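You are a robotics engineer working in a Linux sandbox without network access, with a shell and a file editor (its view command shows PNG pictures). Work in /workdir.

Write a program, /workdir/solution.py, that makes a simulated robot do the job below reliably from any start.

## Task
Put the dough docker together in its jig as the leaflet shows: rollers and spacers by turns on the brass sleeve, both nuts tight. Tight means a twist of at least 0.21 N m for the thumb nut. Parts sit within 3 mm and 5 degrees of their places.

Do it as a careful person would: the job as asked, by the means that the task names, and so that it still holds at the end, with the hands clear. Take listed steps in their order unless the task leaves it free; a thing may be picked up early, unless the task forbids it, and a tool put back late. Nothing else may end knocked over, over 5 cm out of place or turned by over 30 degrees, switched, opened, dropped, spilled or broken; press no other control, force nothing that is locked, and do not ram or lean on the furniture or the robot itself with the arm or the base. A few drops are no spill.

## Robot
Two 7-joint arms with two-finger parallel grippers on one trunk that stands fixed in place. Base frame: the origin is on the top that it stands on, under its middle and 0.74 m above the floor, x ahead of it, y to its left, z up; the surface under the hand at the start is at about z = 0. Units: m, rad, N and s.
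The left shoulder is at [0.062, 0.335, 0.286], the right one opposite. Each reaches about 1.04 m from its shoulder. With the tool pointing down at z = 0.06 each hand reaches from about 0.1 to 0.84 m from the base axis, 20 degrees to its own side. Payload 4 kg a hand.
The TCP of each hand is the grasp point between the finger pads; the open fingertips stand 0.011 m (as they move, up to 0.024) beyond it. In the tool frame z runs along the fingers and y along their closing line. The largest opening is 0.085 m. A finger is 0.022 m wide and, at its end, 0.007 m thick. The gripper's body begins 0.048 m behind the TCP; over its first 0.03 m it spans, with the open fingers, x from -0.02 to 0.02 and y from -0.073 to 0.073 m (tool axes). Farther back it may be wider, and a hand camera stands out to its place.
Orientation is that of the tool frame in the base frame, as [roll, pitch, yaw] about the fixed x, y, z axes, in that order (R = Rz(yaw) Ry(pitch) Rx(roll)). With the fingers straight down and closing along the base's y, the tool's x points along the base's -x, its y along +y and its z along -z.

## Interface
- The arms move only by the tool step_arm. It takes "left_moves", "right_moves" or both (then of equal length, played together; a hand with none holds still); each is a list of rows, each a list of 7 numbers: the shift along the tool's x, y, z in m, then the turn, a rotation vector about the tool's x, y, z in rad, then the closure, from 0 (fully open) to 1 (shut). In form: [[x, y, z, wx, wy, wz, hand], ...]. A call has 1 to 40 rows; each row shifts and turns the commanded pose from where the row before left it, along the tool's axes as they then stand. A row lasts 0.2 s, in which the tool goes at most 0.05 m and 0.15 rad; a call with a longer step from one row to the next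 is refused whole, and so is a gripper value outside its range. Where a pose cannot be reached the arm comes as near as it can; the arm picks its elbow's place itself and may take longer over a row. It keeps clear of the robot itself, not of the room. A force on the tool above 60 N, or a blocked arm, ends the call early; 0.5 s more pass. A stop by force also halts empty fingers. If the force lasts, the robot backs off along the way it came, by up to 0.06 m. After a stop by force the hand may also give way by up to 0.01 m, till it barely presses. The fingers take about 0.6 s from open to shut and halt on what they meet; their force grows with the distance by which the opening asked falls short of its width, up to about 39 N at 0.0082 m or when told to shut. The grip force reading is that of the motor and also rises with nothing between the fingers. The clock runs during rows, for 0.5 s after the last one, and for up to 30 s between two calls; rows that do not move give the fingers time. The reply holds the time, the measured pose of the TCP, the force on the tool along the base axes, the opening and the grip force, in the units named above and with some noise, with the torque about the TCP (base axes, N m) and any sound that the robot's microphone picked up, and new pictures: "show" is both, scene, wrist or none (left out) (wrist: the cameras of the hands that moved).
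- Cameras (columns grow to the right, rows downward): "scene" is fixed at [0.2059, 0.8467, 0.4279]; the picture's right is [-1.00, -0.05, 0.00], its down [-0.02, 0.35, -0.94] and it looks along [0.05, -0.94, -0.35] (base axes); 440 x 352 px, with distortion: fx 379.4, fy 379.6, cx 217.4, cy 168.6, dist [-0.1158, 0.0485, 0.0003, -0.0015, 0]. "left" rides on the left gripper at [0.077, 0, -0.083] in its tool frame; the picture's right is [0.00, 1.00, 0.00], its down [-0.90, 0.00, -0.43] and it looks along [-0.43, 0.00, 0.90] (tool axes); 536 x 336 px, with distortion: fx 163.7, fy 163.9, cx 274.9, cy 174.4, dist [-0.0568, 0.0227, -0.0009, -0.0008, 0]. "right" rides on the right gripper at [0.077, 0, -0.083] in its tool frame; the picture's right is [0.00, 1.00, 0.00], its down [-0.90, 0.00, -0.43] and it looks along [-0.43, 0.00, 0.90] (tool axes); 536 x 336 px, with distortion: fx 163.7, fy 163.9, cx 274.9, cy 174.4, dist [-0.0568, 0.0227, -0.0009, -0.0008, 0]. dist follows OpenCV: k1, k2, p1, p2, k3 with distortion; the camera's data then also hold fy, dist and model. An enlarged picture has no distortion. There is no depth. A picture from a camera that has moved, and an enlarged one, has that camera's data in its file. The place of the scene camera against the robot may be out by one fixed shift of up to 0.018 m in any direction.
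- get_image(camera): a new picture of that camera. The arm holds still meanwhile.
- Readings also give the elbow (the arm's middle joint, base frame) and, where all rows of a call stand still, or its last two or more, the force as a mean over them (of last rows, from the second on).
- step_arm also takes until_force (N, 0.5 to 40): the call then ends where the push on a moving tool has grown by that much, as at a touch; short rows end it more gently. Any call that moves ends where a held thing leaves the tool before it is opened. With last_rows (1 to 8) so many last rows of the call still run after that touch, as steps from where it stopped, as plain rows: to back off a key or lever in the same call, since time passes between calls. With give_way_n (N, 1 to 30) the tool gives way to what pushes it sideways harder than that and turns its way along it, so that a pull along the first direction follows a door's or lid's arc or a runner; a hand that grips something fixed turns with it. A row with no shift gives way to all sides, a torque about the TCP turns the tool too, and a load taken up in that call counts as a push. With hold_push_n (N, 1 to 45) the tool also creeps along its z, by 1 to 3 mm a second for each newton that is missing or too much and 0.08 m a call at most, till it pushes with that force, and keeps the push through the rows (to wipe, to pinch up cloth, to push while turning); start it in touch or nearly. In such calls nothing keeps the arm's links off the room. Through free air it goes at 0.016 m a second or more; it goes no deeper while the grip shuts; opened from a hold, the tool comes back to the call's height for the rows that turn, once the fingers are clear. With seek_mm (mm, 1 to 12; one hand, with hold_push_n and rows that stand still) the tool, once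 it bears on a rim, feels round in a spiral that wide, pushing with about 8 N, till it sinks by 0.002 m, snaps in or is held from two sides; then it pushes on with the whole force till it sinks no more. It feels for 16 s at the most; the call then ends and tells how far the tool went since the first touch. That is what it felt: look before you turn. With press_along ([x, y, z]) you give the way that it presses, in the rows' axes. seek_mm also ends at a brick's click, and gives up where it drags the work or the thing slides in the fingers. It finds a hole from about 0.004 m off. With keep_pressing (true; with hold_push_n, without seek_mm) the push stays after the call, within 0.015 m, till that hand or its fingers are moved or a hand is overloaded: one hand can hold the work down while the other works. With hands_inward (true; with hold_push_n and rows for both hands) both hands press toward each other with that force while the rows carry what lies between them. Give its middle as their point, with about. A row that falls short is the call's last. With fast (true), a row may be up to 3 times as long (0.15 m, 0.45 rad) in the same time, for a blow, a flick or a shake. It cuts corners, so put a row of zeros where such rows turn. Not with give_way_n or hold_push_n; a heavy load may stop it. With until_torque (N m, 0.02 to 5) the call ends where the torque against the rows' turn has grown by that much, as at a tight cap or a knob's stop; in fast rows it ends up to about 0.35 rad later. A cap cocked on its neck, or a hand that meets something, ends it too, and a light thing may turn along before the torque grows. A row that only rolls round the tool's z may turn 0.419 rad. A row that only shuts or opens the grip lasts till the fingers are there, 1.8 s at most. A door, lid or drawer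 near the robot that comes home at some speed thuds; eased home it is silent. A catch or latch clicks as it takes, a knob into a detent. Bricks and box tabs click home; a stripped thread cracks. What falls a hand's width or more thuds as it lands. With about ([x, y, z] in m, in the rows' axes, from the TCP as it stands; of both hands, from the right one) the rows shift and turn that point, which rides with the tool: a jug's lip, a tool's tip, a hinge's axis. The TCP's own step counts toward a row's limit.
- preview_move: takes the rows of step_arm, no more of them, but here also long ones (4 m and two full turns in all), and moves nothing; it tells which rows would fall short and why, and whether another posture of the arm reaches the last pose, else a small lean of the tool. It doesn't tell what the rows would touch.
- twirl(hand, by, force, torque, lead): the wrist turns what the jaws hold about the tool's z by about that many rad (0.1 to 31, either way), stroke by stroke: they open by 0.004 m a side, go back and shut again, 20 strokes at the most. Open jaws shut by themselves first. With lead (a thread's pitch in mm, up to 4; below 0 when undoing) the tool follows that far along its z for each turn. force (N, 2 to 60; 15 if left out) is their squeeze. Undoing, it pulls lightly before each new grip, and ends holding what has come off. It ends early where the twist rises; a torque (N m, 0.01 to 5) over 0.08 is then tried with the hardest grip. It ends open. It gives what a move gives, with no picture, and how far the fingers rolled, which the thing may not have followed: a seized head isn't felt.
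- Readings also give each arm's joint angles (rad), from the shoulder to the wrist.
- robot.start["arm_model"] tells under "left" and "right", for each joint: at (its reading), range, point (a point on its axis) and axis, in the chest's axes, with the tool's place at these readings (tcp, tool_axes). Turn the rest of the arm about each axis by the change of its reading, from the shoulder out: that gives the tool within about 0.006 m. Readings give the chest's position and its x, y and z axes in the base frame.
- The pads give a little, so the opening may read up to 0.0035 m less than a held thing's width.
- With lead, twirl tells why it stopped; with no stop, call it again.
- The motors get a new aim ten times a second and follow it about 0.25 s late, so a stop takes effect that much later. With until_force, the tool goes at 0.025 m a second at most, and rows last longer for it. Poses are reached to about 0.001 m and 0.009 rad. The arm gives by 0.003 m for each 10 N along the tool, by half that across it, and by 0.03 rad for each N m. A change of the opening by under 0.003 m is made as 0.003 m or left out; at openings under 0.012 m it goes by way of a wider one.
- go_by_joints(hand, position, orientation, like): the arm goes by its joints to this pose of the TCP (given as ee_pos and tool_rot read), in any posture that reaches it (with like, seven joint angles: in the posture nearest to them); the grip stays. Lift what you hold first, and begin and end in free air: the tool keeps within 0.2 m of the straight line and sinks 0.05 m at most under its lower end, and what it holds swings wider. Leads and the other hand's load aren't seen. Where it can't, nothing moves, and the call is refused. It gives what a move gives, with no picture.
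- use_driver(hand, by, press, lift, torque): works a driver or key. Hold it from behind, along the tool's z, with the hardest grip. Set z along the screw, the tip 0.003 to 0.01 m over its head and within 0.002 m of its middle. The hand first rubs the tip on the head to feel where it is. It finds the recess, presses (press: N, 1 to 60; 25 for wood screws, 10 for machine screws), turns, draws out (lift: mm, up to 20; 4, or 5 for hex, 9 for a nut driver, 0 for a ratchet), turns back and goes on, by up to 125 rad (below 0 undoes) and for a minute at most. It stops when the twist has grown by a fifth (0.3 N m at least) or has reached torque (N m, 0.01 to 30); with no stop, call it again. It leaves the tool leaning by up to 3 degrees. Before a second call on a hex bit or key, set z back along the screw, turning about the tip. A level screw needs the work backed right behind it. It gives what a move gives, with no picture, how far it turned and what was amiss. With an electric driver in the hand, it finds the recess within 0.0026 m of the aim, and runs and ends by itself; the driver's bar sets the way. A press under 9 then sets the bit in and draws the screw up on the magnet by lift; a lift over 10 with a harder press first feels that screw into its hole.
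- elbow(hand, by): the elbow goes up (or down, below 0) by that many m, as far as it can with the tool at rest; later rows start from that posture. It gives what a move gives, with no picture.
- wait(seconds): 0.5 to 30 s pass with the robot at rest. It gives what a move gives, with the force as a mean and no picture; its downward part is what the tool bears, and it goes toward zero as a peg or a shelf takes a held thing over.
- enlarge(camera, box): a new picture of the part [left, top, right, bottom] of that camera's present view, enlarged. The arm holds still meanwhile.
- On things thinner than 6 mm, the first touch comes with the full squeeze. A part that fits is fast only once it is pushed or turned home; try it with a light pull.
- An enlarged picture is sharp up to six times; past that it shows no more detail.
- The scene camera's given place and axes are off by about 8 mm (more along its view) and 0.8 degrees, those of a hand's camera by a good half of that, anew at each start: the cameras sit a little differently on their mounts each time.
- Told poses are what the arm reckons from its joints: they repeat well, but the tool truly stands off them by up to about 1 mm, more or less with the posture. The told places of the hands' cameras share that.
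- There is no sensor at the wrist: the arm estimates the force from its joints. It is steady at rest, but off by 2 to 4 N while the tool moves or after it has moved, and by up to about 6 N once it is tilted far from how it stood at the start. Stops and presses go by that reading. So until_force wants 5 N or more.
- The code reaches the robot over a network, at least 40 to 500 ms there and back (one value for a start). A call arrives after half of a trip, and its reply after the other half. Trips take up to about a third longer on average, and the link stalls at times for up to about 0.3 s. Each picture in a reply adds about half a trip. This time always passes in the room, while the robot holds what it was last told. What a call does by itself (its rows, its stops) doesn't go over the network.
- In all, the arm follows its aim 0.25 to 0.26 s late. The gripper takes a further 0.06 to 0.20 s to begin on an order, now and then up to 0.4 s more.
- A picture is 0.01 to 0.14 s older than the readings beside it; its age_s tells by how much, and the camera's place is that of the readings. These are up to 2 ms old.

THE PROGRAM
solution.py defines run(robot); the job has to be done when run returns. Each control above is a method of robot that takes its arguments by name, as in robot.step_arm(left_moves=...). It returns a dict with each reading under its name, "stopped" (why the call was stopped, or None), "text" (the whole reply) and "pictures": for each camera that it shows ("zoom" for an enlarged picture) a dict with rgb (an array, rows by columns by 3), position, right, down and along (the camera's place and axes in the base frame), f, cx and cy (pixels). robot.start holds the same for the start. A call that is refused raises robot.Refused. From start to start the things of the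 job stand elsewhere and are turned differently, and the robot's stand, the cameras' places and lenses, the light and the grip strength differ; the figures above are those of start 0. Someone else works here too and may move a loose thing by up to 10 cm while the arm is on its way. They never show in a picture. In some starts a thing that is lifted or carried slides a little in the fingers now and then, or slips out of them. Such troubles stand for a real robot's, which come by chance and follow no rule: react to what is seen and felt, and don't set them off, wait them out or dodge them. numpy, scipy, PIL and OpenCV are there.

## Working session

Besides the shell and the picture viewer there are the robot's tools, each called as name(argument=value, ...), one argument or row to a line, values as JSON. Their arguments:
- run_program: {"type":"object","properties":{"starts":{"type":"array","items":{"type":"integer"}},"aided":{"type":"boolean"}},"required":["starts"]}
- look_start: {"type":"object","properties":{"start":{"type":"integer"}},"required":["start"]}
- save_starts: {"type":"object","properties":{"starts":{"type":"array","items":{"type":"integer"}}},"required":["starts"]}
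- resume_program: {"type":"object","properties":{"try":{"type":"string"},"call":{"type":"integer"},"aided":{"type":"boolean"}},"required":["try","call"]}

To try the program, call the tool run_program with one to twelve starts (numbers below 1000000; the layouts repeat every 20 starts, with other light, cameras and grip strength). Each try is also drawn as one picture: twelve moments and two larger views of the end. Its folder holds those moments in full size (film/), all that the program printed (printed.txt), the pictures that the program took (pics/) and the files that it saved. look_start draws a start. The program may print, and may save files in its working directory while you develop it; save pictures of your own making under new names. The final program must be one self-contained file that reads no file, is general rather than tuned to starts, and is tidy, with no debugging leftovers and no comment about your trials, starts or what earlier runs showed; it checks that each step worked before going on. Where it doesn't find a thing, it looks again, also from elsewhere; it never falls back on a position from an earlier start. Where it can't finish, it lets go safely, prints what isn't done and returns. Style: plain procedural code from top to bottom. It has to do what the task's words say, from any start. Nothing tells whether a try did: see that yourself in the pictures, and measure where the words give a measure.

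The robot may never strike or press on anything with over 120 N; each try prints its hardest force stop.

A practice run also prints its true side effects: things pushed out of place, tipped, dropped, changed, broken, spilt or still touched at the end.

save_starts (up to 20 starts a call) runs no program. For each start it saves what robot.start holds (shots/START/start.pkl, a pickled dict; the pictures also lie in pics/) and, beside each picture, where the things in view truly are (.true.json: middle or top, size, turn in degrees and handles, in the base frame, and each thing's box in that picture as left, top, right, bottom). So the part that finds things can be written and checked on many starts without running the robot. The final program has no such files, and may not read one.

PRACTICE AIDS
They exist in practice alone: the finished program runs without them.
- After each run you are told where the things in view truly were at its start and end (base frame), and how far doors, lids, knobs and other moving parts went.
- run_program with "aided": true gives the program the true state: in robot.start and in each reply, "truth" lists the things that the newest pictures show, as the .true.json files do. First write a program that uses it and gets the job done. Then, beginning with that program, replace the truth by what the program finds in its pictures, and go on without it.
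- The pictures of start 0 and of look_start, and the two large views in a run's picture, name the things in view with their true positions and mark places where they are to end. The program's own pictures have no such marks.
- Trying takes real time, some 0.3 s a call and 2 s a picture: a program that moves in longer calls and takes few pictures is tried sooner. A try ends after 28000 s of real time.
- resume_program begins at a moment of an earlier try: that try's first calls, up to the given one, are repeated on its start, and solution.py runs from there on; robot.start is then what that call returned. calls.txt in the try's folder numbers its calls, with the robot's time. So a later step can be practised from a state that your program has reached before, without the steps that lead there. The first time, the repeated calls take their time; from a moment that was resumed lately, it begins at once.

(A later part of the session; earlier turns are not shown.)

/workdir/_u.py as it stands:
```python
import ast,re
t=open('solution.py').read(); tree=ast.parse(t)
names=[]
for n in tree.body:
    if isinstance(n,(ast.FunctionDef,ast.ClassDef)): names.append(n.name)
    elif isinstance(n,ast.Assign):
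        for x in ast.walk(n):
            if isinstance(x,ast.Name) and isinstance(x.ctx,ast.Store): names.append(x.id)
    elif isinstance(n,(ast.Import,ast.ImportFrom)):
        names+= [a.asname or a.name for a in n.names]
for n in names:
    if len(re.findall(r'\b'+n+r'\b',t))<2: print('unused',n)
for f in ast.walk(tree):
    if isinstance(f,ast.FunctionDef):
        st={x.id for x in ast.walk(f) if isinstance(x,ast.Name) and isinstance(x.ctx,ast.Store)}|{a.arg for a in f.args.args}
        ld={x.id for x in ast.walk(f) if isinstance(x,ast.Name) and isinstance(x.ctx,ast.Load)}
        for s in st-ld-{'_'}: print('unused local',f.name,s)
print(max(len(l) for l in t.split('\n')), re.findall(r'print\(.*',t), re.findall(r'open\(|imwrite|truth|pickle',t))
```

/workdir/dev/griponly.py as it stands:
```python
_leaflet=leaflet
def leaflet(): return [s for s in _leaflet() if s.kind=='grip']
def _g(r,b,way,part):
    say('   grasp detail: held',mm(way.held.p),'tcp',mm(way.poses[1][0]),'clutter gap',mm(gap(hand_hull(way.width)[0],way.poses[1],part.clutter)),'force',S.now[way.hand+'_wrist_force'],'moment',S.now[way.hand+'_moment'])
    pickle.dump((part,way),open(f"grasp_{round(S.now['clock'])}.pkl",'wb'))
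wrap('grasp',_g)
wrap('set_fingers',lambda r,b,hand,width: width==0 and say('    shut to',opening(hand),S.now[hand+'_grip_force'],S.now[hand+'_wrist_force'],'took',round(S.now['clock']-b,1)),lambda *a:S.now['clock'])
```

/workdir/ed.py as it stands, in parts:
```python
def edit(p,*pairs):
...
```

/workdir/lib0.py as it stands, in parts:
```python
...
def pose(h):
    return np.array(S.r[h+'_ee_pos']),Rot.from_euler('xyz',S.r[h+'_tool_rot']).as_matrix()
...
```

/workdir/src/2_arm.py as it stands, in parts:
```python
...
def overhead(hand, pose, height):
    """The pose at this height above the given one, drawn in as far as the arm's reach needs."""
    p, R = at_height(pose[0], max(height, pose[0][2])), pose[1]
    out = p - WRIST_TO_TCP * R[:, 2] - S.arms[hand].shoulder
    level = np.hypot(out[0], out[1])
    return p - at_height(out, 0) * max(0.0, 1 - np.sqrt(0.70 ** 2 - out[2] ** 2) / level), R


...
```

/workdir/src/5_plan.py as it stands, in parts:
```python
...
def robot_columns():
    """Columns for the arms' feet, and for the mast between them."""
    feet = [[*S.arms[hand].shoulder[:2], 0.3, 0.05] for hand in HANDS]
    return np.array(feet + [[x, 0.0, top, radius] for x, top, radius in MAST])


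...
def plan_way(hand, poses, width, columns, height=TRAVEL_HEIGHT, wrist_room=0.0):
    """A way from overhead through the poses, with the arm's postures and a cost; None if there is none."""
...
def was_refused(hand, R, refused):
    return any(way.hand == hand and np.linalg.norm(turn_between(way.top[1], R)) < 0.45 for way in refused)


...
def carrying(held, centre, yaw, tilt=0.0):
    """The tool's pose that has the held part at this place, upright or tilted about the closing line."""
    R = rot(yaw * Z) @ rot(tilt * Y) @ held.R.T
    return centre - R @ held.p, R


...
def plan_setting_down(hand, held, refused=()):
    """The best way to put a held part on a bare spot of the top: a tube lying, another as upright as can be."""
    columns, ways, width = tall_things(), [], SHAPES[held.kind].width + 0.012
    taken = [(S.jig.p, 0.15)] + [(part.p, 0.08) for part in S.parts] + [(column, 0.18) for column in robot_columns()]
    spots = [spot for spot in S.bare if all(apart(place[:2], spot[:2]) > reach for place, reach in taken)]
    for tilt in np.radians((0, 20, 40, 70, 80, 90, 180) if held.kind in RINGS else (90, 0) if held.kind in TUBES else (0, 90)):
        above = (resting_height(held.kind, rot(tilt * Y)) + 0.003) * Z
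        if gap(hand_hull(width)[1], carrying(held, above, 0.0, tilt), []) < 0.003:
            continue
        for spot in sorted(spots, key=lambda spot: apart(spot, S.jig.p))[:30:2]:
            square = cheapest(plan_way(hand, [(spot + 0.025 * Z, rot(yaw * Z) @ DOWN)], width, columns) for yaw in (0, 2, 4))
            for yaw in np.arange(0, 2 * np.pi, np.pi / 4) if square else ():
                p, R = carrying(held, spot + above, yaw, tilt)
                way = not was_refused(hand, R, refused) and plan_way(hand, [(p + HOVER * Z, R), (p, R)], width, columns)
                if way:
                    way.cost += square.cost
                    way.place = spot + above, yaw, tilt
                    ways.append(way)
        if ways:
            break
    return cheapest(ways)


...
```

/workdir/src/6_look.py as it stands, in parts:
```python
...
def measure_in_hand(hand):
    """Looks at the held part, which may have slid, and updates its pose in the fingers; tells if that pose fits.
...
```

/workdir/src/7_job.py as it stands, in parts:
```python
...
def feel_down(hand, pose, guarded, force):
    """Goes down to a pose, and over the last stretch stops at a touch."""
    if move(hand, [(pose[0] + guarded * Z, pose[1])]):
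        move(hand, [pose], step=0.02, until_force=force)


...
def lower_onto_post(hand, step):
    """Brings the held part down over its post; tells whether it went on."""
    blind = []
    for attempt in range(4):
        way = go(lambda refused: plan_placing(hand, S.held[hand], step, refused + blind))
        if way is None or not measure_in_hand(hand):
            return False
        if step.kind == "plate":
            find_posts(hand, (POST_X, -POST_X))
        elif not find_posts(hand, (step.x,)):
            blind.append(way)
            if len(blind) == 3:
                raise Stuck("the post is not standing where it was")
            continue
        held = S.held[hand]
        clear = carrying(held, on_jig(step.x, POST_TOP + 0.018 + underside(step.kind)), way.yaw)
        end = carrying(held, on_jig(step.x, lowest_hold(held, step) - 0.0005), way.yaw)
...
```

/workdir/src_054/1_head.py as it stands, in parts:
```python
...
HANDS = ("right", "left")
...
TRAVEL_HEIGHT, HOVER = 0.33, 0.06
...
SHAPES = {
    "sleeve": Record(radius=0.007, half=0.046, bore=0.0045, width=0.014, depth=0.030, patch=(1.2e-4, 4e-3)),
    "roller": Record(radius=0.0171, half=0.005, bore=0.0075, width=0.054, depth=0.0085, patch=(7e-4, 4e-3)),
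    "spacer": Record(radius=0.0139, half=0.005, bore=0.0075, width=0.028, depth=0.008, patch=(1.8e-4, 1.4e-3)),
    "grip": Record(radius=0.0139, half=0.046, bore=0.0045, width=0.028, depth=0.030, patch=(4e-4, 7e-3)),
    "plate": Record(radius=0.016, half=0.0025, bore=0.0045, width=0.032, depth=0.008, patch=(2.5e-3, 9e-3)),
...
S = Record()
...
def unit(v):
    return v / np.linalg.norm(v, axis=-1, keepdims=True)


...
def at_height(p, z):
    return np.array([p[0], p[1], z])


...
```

```bash
cd /workdir; cp solution_054.py solution.py; for s in 245 225 185 165; do echo == $s; grep -A60 "STEP 0" runs/059_start$s/log.txt | cut -c1-200; done
```

```text
== 245
123 STEP 0 grip at 123.4
197   noted new [('grip', [143.4, -419.2, 15.3], 0.67)] gone []
209 examine right grip True [142.4, -418.1, 15.8] moved [-0.6, 0.3, 1.7] tilt 88 0.68 clutter 162
212    ! REFUSED go_by_joints right it found no way there; nothing moved [132.0, -419.2, 330.0] [1.3, 0.2, 1.9, 2.0, 0.2, 1.7, -2.5] from [1.0, 0.2, 1.5, 2.0, 0.2, 1.7, -2.6]
216    ! step_arm stopped in row 3 (right hand): the arm was blocked (arm near the robot's body); the commanded pose is now the measured one [] [147.9, -418.0, 330.2] 
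216    ! move short [147.9, -418.0, 330.2] [132.0, -419.2, 330.0] [0.34, -0.02, 0.6, 2.02, 0.22, 1.77, -2.83]
216   plan grip [142.4, -418.1, 15.8] left refused 1
231 examine left grip True [142.0, -419.9, 16.4] moved [-0.5, -1.8, 0.6] tilt 93 0.68 clutter 145
231   plan grip [142.0, -419.9, 16.4] left refused 1
240     shut to 0.0268 41.9 [-0.8, 1.2, 4.0] took 1.6
241   grasp True lean 36 cost 7.81 w 0.0268 41.5
241    grasp detail: held [20.0, 0.0, 30.8] tcp [175.0, -412.3, 30.7] clutter gap -3.9 force [-0.4, 0.5, -1.2] moment [-0.15, -0.06, 0.06]
241   high route [0.4, -0.7, 0.1, 1.3, 1.8, -0.1, -1.4]
244    ! step_arm None ['the right upper arm leant on something, up to 4 N'] [147.6, -345.2, 294.5] 
244    ! move short [147.6, -345.2, 294.5] [137.2, -322.6, 370.0] [1.16, 0.88, -0.04, 0.73, -0.59, 1.47, 1.96]
247    ! step_arm None ['the right upper arm leant on something, up to 6 N'] [163.3, -316.8, 370.4] 
254   in hand [9.5, -0.1, -12.7] [-0.1, 17.3, 0.2] stay/slid 0.29 0.39 w 0.0268
254   NOT LOWERED [324.3, -114.7, 222.6]
254   high route [-1.2, -0.0, 0.0, 0.0, -1.5, -0.4, 1.5]
266    ! move short [423.1, 121.9, 94.9] [423.0, 123.3, 88.0] [0.32, 0.6, -0.07, 1.83, -0.22, 0.82, 2.13]
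269    ! move short [411.0, 132.0, 94.6] [399.8, 132.8, 88.0] [0.39, 0.47, 0.05, 2.11, -0.51, 0.48, 1.67]
274    ! move short [368.7, 173.0, 86.5] [376.7, 173.0, 88.0] [0.5, 0.39, 0.15, 2.32, -0.53, 0.31, 0.92]
274   high route [0.5, 0.1, 0.6, 0.0, -0.6, 0.2, 0.6]
276    ! move short [368.5, 172.5, 359.6] [368.7, 173.0, 370.0] [0.75, -0.04, 0.35, 1.74, -0.08, 1.29, 0.4]
276    ! REFUSED go_by_joints left it found no way there; nothing moved [376.7, 173.0, 330.0] [2.0, 0.2, 1.9, 1.8, -0.4, 1.2, 0.8] from [0.7, -0.0, 0.3, 1.7, -0.1, 1.3, 0.4]
279    ! REFUSED go_by_joints left it found no way there; nothing moved [376.7, 173.0, 330.0] [2.0, 0.2, 1.9, 1.8, -0.4, 1.2, 0.8] from [0.7, 0.0, 0.4, 1.6, -0.1, 1.4, 0.5]
282    ! REFUSED go_by_joints left it found no way there; nothing moved [376.7, 173.0, 330.0] [2.0, 0.2, 1.9, 1.8, -0.4, 1.2, 0.8] from [1.1, 0.0, 0.8, 1.6, -0.2, 1.4, 0.5]
289    ! move short [379.7, 77.6, 95.7] [377.0, 76.7, 88.0] [1.52, 0.76, 1.07, 1.98, -0.62, 0.8, -0.95]
289   high route [-0.7, -0.2, -1.1, -0.0, 1.0, -0.1, -1.0]
292    ! move short [376.4, 76.4, 361.7] [379.7, 77.6, 370.0] [1.76, 0.45, 1.42, 1.49, -0.24, 1.49, -1.15]
300    ! move short [378.9, 76.5, 94.2] [377.0, 76.7, 88.0] [0.87, 0.54, 0.05, 1.96, 0.31, 0.69, -1.86]
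302    ! move short [398.0, 67.4, 84.0] [400.2, 67.2, 88.0] [0.89, 0.67, 0.18, 1.73, 0.06, 0.9, -2.35]
307   in hand [-5.4, 0.3, -2.7] [0.0, -25.6, -0.1] stay/slid 0.18 0.26 w 0.0268
309    ! move short [426.2, 126.4, 41.8] [420.1, 129.8, 30.0] [0.77, 1.07, 0.35, 1.25, -0.12, 1.49, -2.8]
313    ! move short [421.1, 129.3, 73.1] [426.2, 126.4, 86.8] [0.77, 1.02, 0.36, 1.26, -0.12, 1.55, -2.79]
313   SET DOWN
316    ! move short [419.6, 129.8, 302.2] [421.1, 129.3, 330.0] [0.76, 0.75, 0.38, 1.0, -0.02, 2.05, -2.76]
327   noted new [('grip', [426.7, 126.9, 47.7], 0.75)] gone []
332 examine left grip True [426.0, 126.9, 46.0] moved [-0.6, -0.0, -1.5] tilt 0 0.79 clutter 26
340     shut to 0.0276 41.9 [-0.3, 0.4, -0.7] took 1.5
342   grasp True lean 0 cost 0.06 w 0.0276 41.7
342    grasp detail: held [0.0, 0.0, 40.4] tcp [426.0, 126.9, 86.4] clutter gap 57.6 force [0.4, 0.7, 0.2] moment [0.09, 0.18, -0.1]
347   in hand [0.4, -0.2, 0.0] [-0.3, 0.1, 0.0] stay/slid 0.78 0.78 w 0.0276
347   post [0.2, -0.5] [0.82]
355     down to 17.3 off [-0.6, -0.1] skew [-0.1, 1.4, 0.0]
359   on post grip 0.1 0.75
361 END cpu 36
== 225
132 STEP 0 grip at 131.8
203   noted new [('grip', [142.5, -418.3, 14.5], 0.72)] gone []
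215 examine right grip True [142.3, -417.3, 14.1] moved [-0.2, 1.0, -0.4] tilt 90 0.75 clutter 161
219    ! REFUSED go_by_joints right it found no way there; nothing moved [132.4, -418.4, 330.0] [1.2, 0.2, 1.7, 2.0, 0.2, 1.7, -2.5] from [0.9, 0.2, 1.4, 2.0, 0.2, 1.7, -2.6]
227 examine right grip True [142.2, -417.5, 15.0] moved [-0.1, -0.2, 0.8] tilt 89 0.8 clutter 153
236     shut to 0.0281 43.3 [-0.7, -1.3, 1.1] took 1.7
238   grasp True lean 39 cost 2.49 w 0.0281 42.3
238    grasp detail: held [-17.7, 0.0, 5.7] tcp [132.0, -418.6, 30.5] clutter gap 6.7 force [-0.7, -0.9, -1.6] moment [0.29, 0.02, -0.27]
246   in hand [0.4, 0.3, 0.0] [0.0, 0.0, -0.0] stay/slid 0.65 0.67 w 0.0281
253   SET DOWN
253   TAKE FAILED grip
263   noted new [('grip', [550.7, -199.9, 15.8], 0.63)] gone []
275 examine right grip True [550.2, -199.3, 14.3] moved [-0.1, -0.0, 0.1] tilt 90 0.79 clutter 0
283     shut to 0.0281 42.7 [0.0, 1.2, 1.9] took 1.6
285   grasp True lean 30 cost 1.14 w 0.0281 42.7
285    grasp detail: held [20.0, 0.0, 30.8] tcp [527.1, -176.3, 31.2] clutter gap 7.2 force [0.1, 0.6, -2.4] moment [-0.3, 0.07, -0.05]
288    ! step_arm stopped in row 10 (right hand): the held thing left the tool; the commanded pose is now the measured one ['heard: thud'] [509.4, -170.5, 244.9] 
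288   SLIPPED grip [509.4, -170.5, 244.9] 0.0
299   noted new [('grip', [541.8, -191.7, 15.9], 0.76)] gone []
311 examine right grip True [541.1, -191.4, 14.5] moved [-0.2, 0.4, 0.4] tilt 89 0.78 clutter 0
320     shut to 0.0281 42.1 [0.7, 0.2, 0.9] took 1.5
322   grasp True lean 31 cost 1.14 w 0.0281 42.9
322    grasp detail: held [20.0, 0.0, 30.8] tcp [519.1, -166.9, 30.7] clutter gap 6.8 force [0.4, 0.2, -2.4] moment [-0.42, -0.02, -0.08]
328   in hand [-0.4, 0.1, 0.0] [-0.0, -0.0, 0.1] stay/slid 0.83 0.83 w 0.0281
328   post [-1.5, 0.4] [0.81]
336     down to 17.6 off [0.8, -0.3] skew [-0.1, -0.4, -1.4]
347   on post grip 0.7 0.73
350 END cpu 35
== 185
135 STEP 0 grip at 135.3
177 examine right grip True [142.7, -417.8, 14.9] moved [3.0, -13.9, -3.2] tilt 89 0.78 clutter 154
180    ! REFUSED go_by_joints right it found no way there; nothing moved [132.5, -418.9, 330.0] [1.3, 0.2, 1.8, 2.0, 0.2, 1.7, -2.5] from [1.1, 0.2, 1.5, 2.0, 0.1, 1.7, -2.6]
186    ! step_arm stopped in row 1 (right hand): the arm was blocked (arm near the robot's body); the commanded pose is now the measured one [] [132.6, -418.6, 330.4] 
186    ! move short [132.6, -418.6, 330.4] [132.5, -418.9, 90.5] [0.3, -0.04, 0.55, 2.05, 0.24, 1.77, -2.83]
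186   plan grip [142.7, -417.8, 14.9] left refused 1
206 examine left grip True [141.9, -414.0, 15.6] moved [-0.8, 3.8, 0.7] tilt 88 0.68 clutter 149
206   plan grip [141.9, -414.0, 15.6] left refused 1
216     shut to 0.0268 36.0 [-2.2, 1.0, -0.9] took 1.8
218   grasp True lean 40 cost 7.54 w 0.0268 35.5
218    grasp detail: held [16.8, 0.0, 34.7] tcp [175.7, -405.8, 32.2] clutter gap -4.1 force [-1.2, 2.0, -0.7] moment [-0.11, -0.1, 0.36]
218   high route [0.4, -0.8, 0.1, 1.3, 1.7, -0.3, -1.2]
221    ! move short [147.7, -343.4, 285.0] [136.6, -320.1, 370.0] [1.09, 0.92, -0.15, 0.72, -0.58, 1.48, 1.98]
236   in hand [-11.2, 0.1, -6.8] [-0.1, -11.8, 0.1] stay/slid 0.27 0.37 w 0.0268
236   NOT LOWERED [326.0, -115.2, 225.1]
236   high route [-0.3, 0.8, -0.0, -1.3, -0.2, 0.7, -3.0]
242    ! REFUSED go_by_joints left it found no way there; nothing moved [462.3, -115.1, 330.0] [1.2, 1.0, 0.0, 0.6, 0.9, 1.9, -1.9] from [1.5, 0.4, -0.0, 1.6, 0.9, 1.3, 1.3]
257   in hand [10.5, -0.3, 4.4] [0.1, 30.6, -0.1] stay/slid 0.24 0.31 w 0.0268
264   SET DOWN
282   noted new [('grip', [502.6, -152.3, 17.3], 0.83)] gone []
305 examine left grip True [503.9, -151.5, 14.1] moved [0.3, 0.0, -0.5] tilt 90 0.88 clutter 1
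316   grasp False lean 40 cost 0.97 w 0.0848 0.1
316    grasp detail: held [16.8, 0.0, 34.7] tcp [479.0, -176.2, 30.0] clutter gap 6.9 force [-0.1, -2.4, -0.2] moment [0.41, -0.04, 0.05]
316   plan grip [503.9, -151.5, 14.1] right refused 1
341 examine right grip True [503.8, -151.5, 14.1] moved [-0.2, 0.1, -0.0] tilt 90 0.86 clutter 1
341   plan grip [503.8, -151.5, 14.1] right refused 1
352   grasp False lean 40 cost 1.4 w 0.0852 0.0
352    grasp detail: held [16.8, 0.0, 34.7] tcp [478.8, -176.1, 30.0] clutter gap 6.8 force [0.6, -0.8, -0.5] moment [0.11, 0.13, 0.17]
352   plan grip [503.8, -151.5, 14.1] right refused 2
370 examine right grip True [503.7, -151.9, 14.6] moved [-0.0, -0.4, 0.5] tilt 91 0.89 clutter 0
370   plan grip [503.7, -151.9, 14.6] right refused 2
380     shut to 0.0268 35.8 [-1.0, 0.9, -0.9] took 1.8
382   grasp True lean 26 cost 4.49 w 0.0268 35.9
382    grasp detail: held [8.1, 0.0, 20.7] tcp [511.4, -138.3, 30.5] clutter gap 0.7 force [-0.1, 2.8, -1.1] moment [-0.39, -0.43, 0.27]
390   in hand [-0.3, -0.9, 0.0] [-0.0, -0.0, 0.0] stay/slid 0.75 0.71 w 0.0268
390   post [-0.5, 1.1] [0.75]
397     down to 56.7 off [1.0, -0.0] skew [-0.3, 0.0, -1.0]
403    ! move short [323.4, -130.1, 329.9] [321.7, -127.0, 330.0] [0.1, 0.57, 0.17, 1.7, -0.78, 1.92, -0.53]
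408   on post grip -0.6 0.68
411 END cpu 29
== 165
147 STEP 0 grip at 147.4
224   noted new [('grip', [143.8, -419.2, 15.4], 0.68)] gone []
238 examine right grip True [143.0, -418.0, 15.1] moved [-0.8, 1.2, -0.0] tilt 88 0.72 clutter 159
241    ! REFUSED go_by_joints right it found no way there; nothing moved [132.8, -419.0, 330.0] [1.3, 0.2, 1.8, 2.0, 0.2, 1.7, -2.5] from [1.0, 0.2, 1.5, 2.0, 0.2, 1.7, -2.6]
251 examine right grip True [142.5, -417.8, 15.1] moved [-0.4, 0.1, -0.0] tilt 89 0.75 clutter 147
261     shut to 0.0279 26.8 [1.4, 1.1, -3.4] took 1.9
263   grasp True lean 39 cost 2.51 w 0.0279 27.2
263    grasp detail: held [-17.7, 0.0, 5.7] tcp [132.3, -418.9, 30.6] clutter gap 6.9 force [1.8, 0.6, -4.4] moment [-0.15, 0.45, 0.14]
272   in hand [0.5, -0.2, -0.0] [0.0, 0.1, -0.1] stay/slid 0.65 0.68 w 0.0279
279   SET DOWN
279   TAKE FAILED grip
290   noted new [('grip', [550.6, -199.2, 14.4], 0.58)] gone []
304 examine right grip True [550.4, -199.2, 14.2] moved [0.2, -0.2, 1.2] tilt 90 0.74 clutter 0
313     shut to 0.0279 27.0 [1.7, 1.5, 0.5] took 1.9
316   grasp True lean 30 cost 1.17 w 0.0279 26.1
316    grasp detail: held [20.0, 0.0, 30.8] tcp [527.0, -176.1, 30.6] clutter gap 6.7 force [1.0, 1.3, -0.9] moment [-0.28, 0.16, -0.06]
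322   in hand [0.2, -0.2, 0.0] [-0.0, 0.0, 0.3] stay/slid 0.83 0.83 w 0.0279
322   post [-0.0, 0.1] [0.84]
331     down to 16.8 off [0.2, -0.3] skew [0.4, -0.2, -1.5]
343   on post grip -0.2 0.72
346 END cpu 35
```

```bash
cd /workdir; cat > _e.py <<'E'
from ed import edit
edit('src/2_arm.py',
('''    """The pose at this height above the given one, drawn in as far as the arm's reach needs."""
    p, R = at_height(pose[0], max(height, pose[0][2])), pose[1]
''','''    """The pose at this height above the given one: clear of the shoulder, and drawn in as far as the arm's reach needs."""
    p, R = at_height(pose[0], max(height, pose[0][2])), pose[1]
    beside = at_height(p - S.arms[hand].shoulder, 0)
    p = p + unit(beside) * max(0.0, min(0.16, p[2] - 0.1) - np.linalg.norm(beside))
'''))
edit('src/5_plan.py',
('''"""Columns for the arms' feet, and for the mast between them."""''','''"""Columns for the arms' feet and shoulders, and for the mast between them."""'''),
("0.3, 0.05] for hand in HANDS]","0.42, 0.05] for hand in HANDS]"),
("""                way = not was_refused(hand, R, refused) and plan_way(hand, [(p + HOVER * Z, R), (p, R)], width, columns)
""","""                poses = [(p + (HOVER + SHAPES[held.kind].half) * Z, R), (p, R)]
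                way = not was_refused(hand, R, refused) and plan_way(hand, poses, width, columns)
"""))
edit('src/7_job.py',
("""            measure_in_hand(hand)
            p, R = carrying(S.held[hand], *way.place)
            feel_down(hand, (p - 0.004 * Z, R), 0.02, 5)
""","""            guarded = 0.02 if measure_in_hand(hand) else 1.5 * HOVER
            p, R = carrying(S.held[hand], *way.place)
            feel_down(hand, (p - 0.004 * Z, R), guarded, 5)
"""))
E
python3 _e.py; cat plans.py | head -40
```

```text
# offline: plan_grasp for every surveyed part of saved runs; prints those near the robot or without a plan
from off import *
out={}
for f in sorted(glob.glob('runs/041*/state_00.pkl')+glob.glob('runs/033*/state_00.pkl'))[int(sys.argv[2])::2]:
    run=f.split('/')[1]; load_state(run,0); steps=leaflet()
    S.docker=[(x, POST_TOP + 0.002, POST_RADIUS + 0.002) for x in (POST_X, -POST_X)]+[(POST_X,0.1,PIN_REACH)]
    for p in list(S.parts):
        if p.score<0.6 or min(apart(p.p[:2],c) for c in [(0,0),(0.06,0.33),(0.06,-0.33)])>0.17: continue
        step=[s for s in steps if s.kind==p.kind][-1]
        w=plan_grasp(p,step,[],0.0)
        print(run[9:],p.kind,np.round(p.p[:2]*1e3).astype(int),'T'*(not upright(p)),w and (w.hand[0],round(w.cost,1),round(np.degrees(np.arccos(min(1,-w.top[1][2,2]))))),flush=True)
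```

```bash
cd /workdir && ls src && wc -l src/*.py && diff -r src src_054 | head -400
```

```text
1_head.py
2_arm.py
3_see.py
4_find.py
5_plan.py
6_look.py
7_job.py
  152 src/1_head.py
  251 src/2_arm.py
  255 src/3_see.py
  282 src/4_find.py
  253 src/5_plan.py
  253 src/6_look.py
  310 src/7_job.py
 1756 total
diff -r src/2_arm.py src_054/2_arm.py
136,137d135
<         if apart(joints(hand), angles) < 0.9 and would_arrive(hand, [pose]):
<             return move(hand, [pose])
149c147
<     """The pose at this height above the given one: clear of the shoulder, and drawn in as far as the arm's reach needs."""
---
>     """The pose at this height above the given one, drawn in as far as the arm's reach needs."""
151,152d148
<     beside = at_height(p - S.arms[hand].shoulder, 0)
<     p = p + unit(beside) * max(0.0, min(0.16, p[2] - 0.1) - np.linalg.norm(beside))
diff -r src/4_find.py src_054/4_find.py
18d17
<     masks["shade"] = (abs(red) < 0.06) & (abs(blue) < 0.09) & (light < 0.0)
263,265c262,264
<     known = [(column, 0.11) for column in robot_columns()] + [(on_jig(x, 0), 0.06) for x in (POST_X, -POST_X)]
<     for place, radius in known + [(part.p, 0.04) for part in S.parts]:
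<         points = points[np.hypot(*(points[:, :2] - place[:2]).T) > radius]
---
>     known = [*robot_columns()[:, :2], on_jig(POST_X, 0)[:2], on_jig(-POST_X, 0)[:2]]
>     for place, radius in zip(known, [0.11] * (len(known) - 2) + [0.06] * 2):
>         points = points[np.hypot(*(points[:, :2] - place).T) > radius]
270,282c269,270
<     for least in (14, 7):
<         S.room = S.room[cKDTree(S.room[:, :2]).query_ball_point(S.room[:, :2], 0.06, return_length=True) >= least]
< 
< 
< def take_stock(tiles, pairs):
<     """Maps the room and lists the loose parts; the standing tubes come first, so as not to count as room."""
<     S.room = np.zeros((0, 4))
<     for view in tiles:
<         note_parts(view, TUBES)
<     S.parts = [part for part in S.parts if upright(part) and part.score >= SURE]
<     map_room(pairs)
<     for view in tiles:
<         note_parts(view, SHAPES)
---
>     crowd = np.array([len(near) for near in cKDTree(S.room[:, :2]).query_ball_point(S.room[:, :2], 0.06)], int)
>     S.room = S.room[crowd >= 14]
diff -r src/5_plan.py src_054/5_plan.py
29,30c29,30
<     """Columns for the arms' feet and shoulders, and for the mast between them."""
<     feet = [[*S.arms[hand].shoulder[:2], 0.42, 0.05] for hand in HANDS]
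---
>     """Columns for the arms' feet, and for the mast between them."""
>     feet = [[*S.arms[hand].shoulder[:2], 0.3, 0.05] for hand in HANDS]
121c121
<     """The best way to put a held part on a bare spot of the top: a tube lying, another as upright as can be."""
---
>     """The best way to put a held part on a bare spot of the top, as nearly upright as the hand can turn it."""
125c125
<     for tilt in np.radians((0, 20, 40, 70, 80, 90, 180) if held.kind in RINGS else (90, 0) if held.kind in TUBES else (0, 90)):
---
>     for tilt in np.radians((0, 20, 40, 70, 80, 90, 180) if held.kind in RINGS else (0, 90)):
133,134c133
<                 poses = [(p + (HOVER + SHAPES[held.kind].half) * Z, R), (p, R)]
<                 way = not was_refused(hand, R, refused) and plan_way(hand, poses, width, columns)
---
>                 way = not was_refused(hand, R, refused) and plan_way(hand, [(p + HOVER * Z, R), (p, R)], width, columns)
189,192c188,190
<     near_top = product((-50, -40, -60, -30, -70), (0.035, 0.05) if part.kind in TUBES else (shape.depth + 0.004,))
<     far_down = product((-50, -40, -60), (0.065, 0.08) if part.kind in TUBES else ())
<     return [(0.03 * abs(lean + 50) + 20 * depth, hold(part.kind, np.radians(lean), depth, min(0.010, shape.radius - 0.0015)))
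<             for lean, depth in [*near_top, *far_down]]
---
>     depths = (0.035, 0.05, 0.06) if part.kind in TUBES else (shape.depth + 0.004,)
>     return [(0.03 * abs(lean + 50) + 10 * depth, hold(part.kind, np.radians(lean), depth, min(0.010, shape.radius - 0.0015)))
>             for lean in (-50, -40, -60, -30, -70) for depth in depths]
222,224c220,222
< def to_be_laid_down(part, held):
<     """To go on its post a ring needs a square hold and a tube one near its top; else it is first laid down afresh."""
<     return part.kind in RINGS and part.R[2, 2] < 0.98 or part.kind in TUBES and held.p @ held.R[:, 2] > -0.011
---
> def to_be_righted(part):
>     """A ring needs a square hold to go on its post, so one that does not lie flat is first laid so."""
>     return part.kind in RINGS and part.R[2, 2] < 0.98
245,246c243
<                     crowded = max(0.0, 0.001 - gap(hand_hull(width)[0], (p, R), part.clutter))
<                     way.cost += extra + 3 * abs(R[2, 1]) + (1000 if part.kind in TUBES else 300) * crowded
---
>                     way.cost += extra + 3 * abs(R[2, 1]) + 300 * max(0.0, 0.001 - gap(hand_hull(width)[0], (p, R), part.clutter))
251c248
<             if plan_setting_down(hand, way.held) if to_be_laid_down(part, held) else plan_placing(hand, way.held, step):
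---
>             if plan_setting_down(hand, way.held) if to_be_righted(part) else plan_placing(hand, way.held, step):
diff -r src/6_look.py src_054/6_look.py
47,48c47,48
<             if seen:
<                 part.p, part.R, part.score = seen.p, seen.R, max(seen.score, SURE * (seen.score >= LIKELY))
---
>             if seen and seen.score >= LIKELY:
>                 part.p, part.R, part.score = seen.p, seen.R, max(seen.score, SURE)
98c98,100
<     take_stock(tiles, pairs)
---
>     map_room(pairs)
>     for view in tiles:
>         note_parts(view, SHAPES)
154c156
<     return min(parts, key=lambda part: (part.score < SURE, failures(part), -min(part.score, SURE), apart(part.p, S.jig.p)))
---
>     return min(parts, key=lambda part: (part.score < SURE, failures(part), apart(part.p, S.jig.p)))
183,184c185
<     itself = cv2.dilate(cover(far, seen).astype(np.uint8), np.ones((13, 13))) > 0
<     strange = opened(~(masks["empty"] | masks["shade"] | itself), 7)
---
>     strange = opened(~masks["empty"] & (cv2.dilate(cover(far, seen).astype(np.uint8), np.ones((13, 13))) == 0), 7)
193c194
<     """Looks at the held part, which may have slid, and updates its pose in the fingers; tells if that pose fits.
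---
>     """Looks at the held part, which may have slid, and updates its pose in the fingers.
211d211
<     return seen.score > (0.48 if held.kind in TUBES else 0.3)
diff -r src/7_job.py src_054/7_job.py
36c36
<     """Goes down from above the part and grips it; tells whether it, and nothing else, is in the fingers."""
---
>     """Goes down from above the part and grips it; tells whether it is in the fingers."""
43c43
<         if holding(hand, part.kind) and opening(hand) < SHAPES[part.kind].width + 0.0012:
---
>         if holding(hand, part.kind):
99c99
<         elif to_be_laid_down(part, way.held):
---
>         elif to_be_righted(part):
148c148
<         if way is None or not measure_in_hand(hand):
---
>         if way is None:
149a150
>         measure_in_hand(hand)
183c184
<             guarded = 0.02 if measure_in_hand(hand) else 1.5 * HOVER
---
>             measure_in_hand(hand)
185c186
<             feel_down(hand, (p - 0.004 * Z, R), guarded, 5)
---
>             feel_down(hand, (p - 0.004 * Z, R), 0.02, 5)
266c267
<         if above is not None or felt and step.kind not in TUBES:
---
>         if above is not None or felt:
```

```bash
cd /workdir && python3 _u.py; cat build.sh; ./build.sh dev/log.py dev/griponly.py && python3 -c "import ast;ast.parse(open('solution.py').read());print('ok')"
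```

```text
unused run
133 ['print(f"The {step.kind} slipped out of the fingers; looking for it.")', 'print(f"Stopped: {trouble}. Not done: {\', \'.join(step.kind for step in steps)}.")'] []
#!/bin/bash
cd /workdir; python3 - "$@" <<'P'
import glob,sys
t='\n\n\n'.join(open(f).read().strip('\n') for f in sorted(glob.glob('src/*.py'))+sys.argv[1:])+'\n'
open('solution.py','w').write(t); compile(t,'solution.py','exec'); print(t.count('\n'),'lines')
P
1873 lines
ok
```

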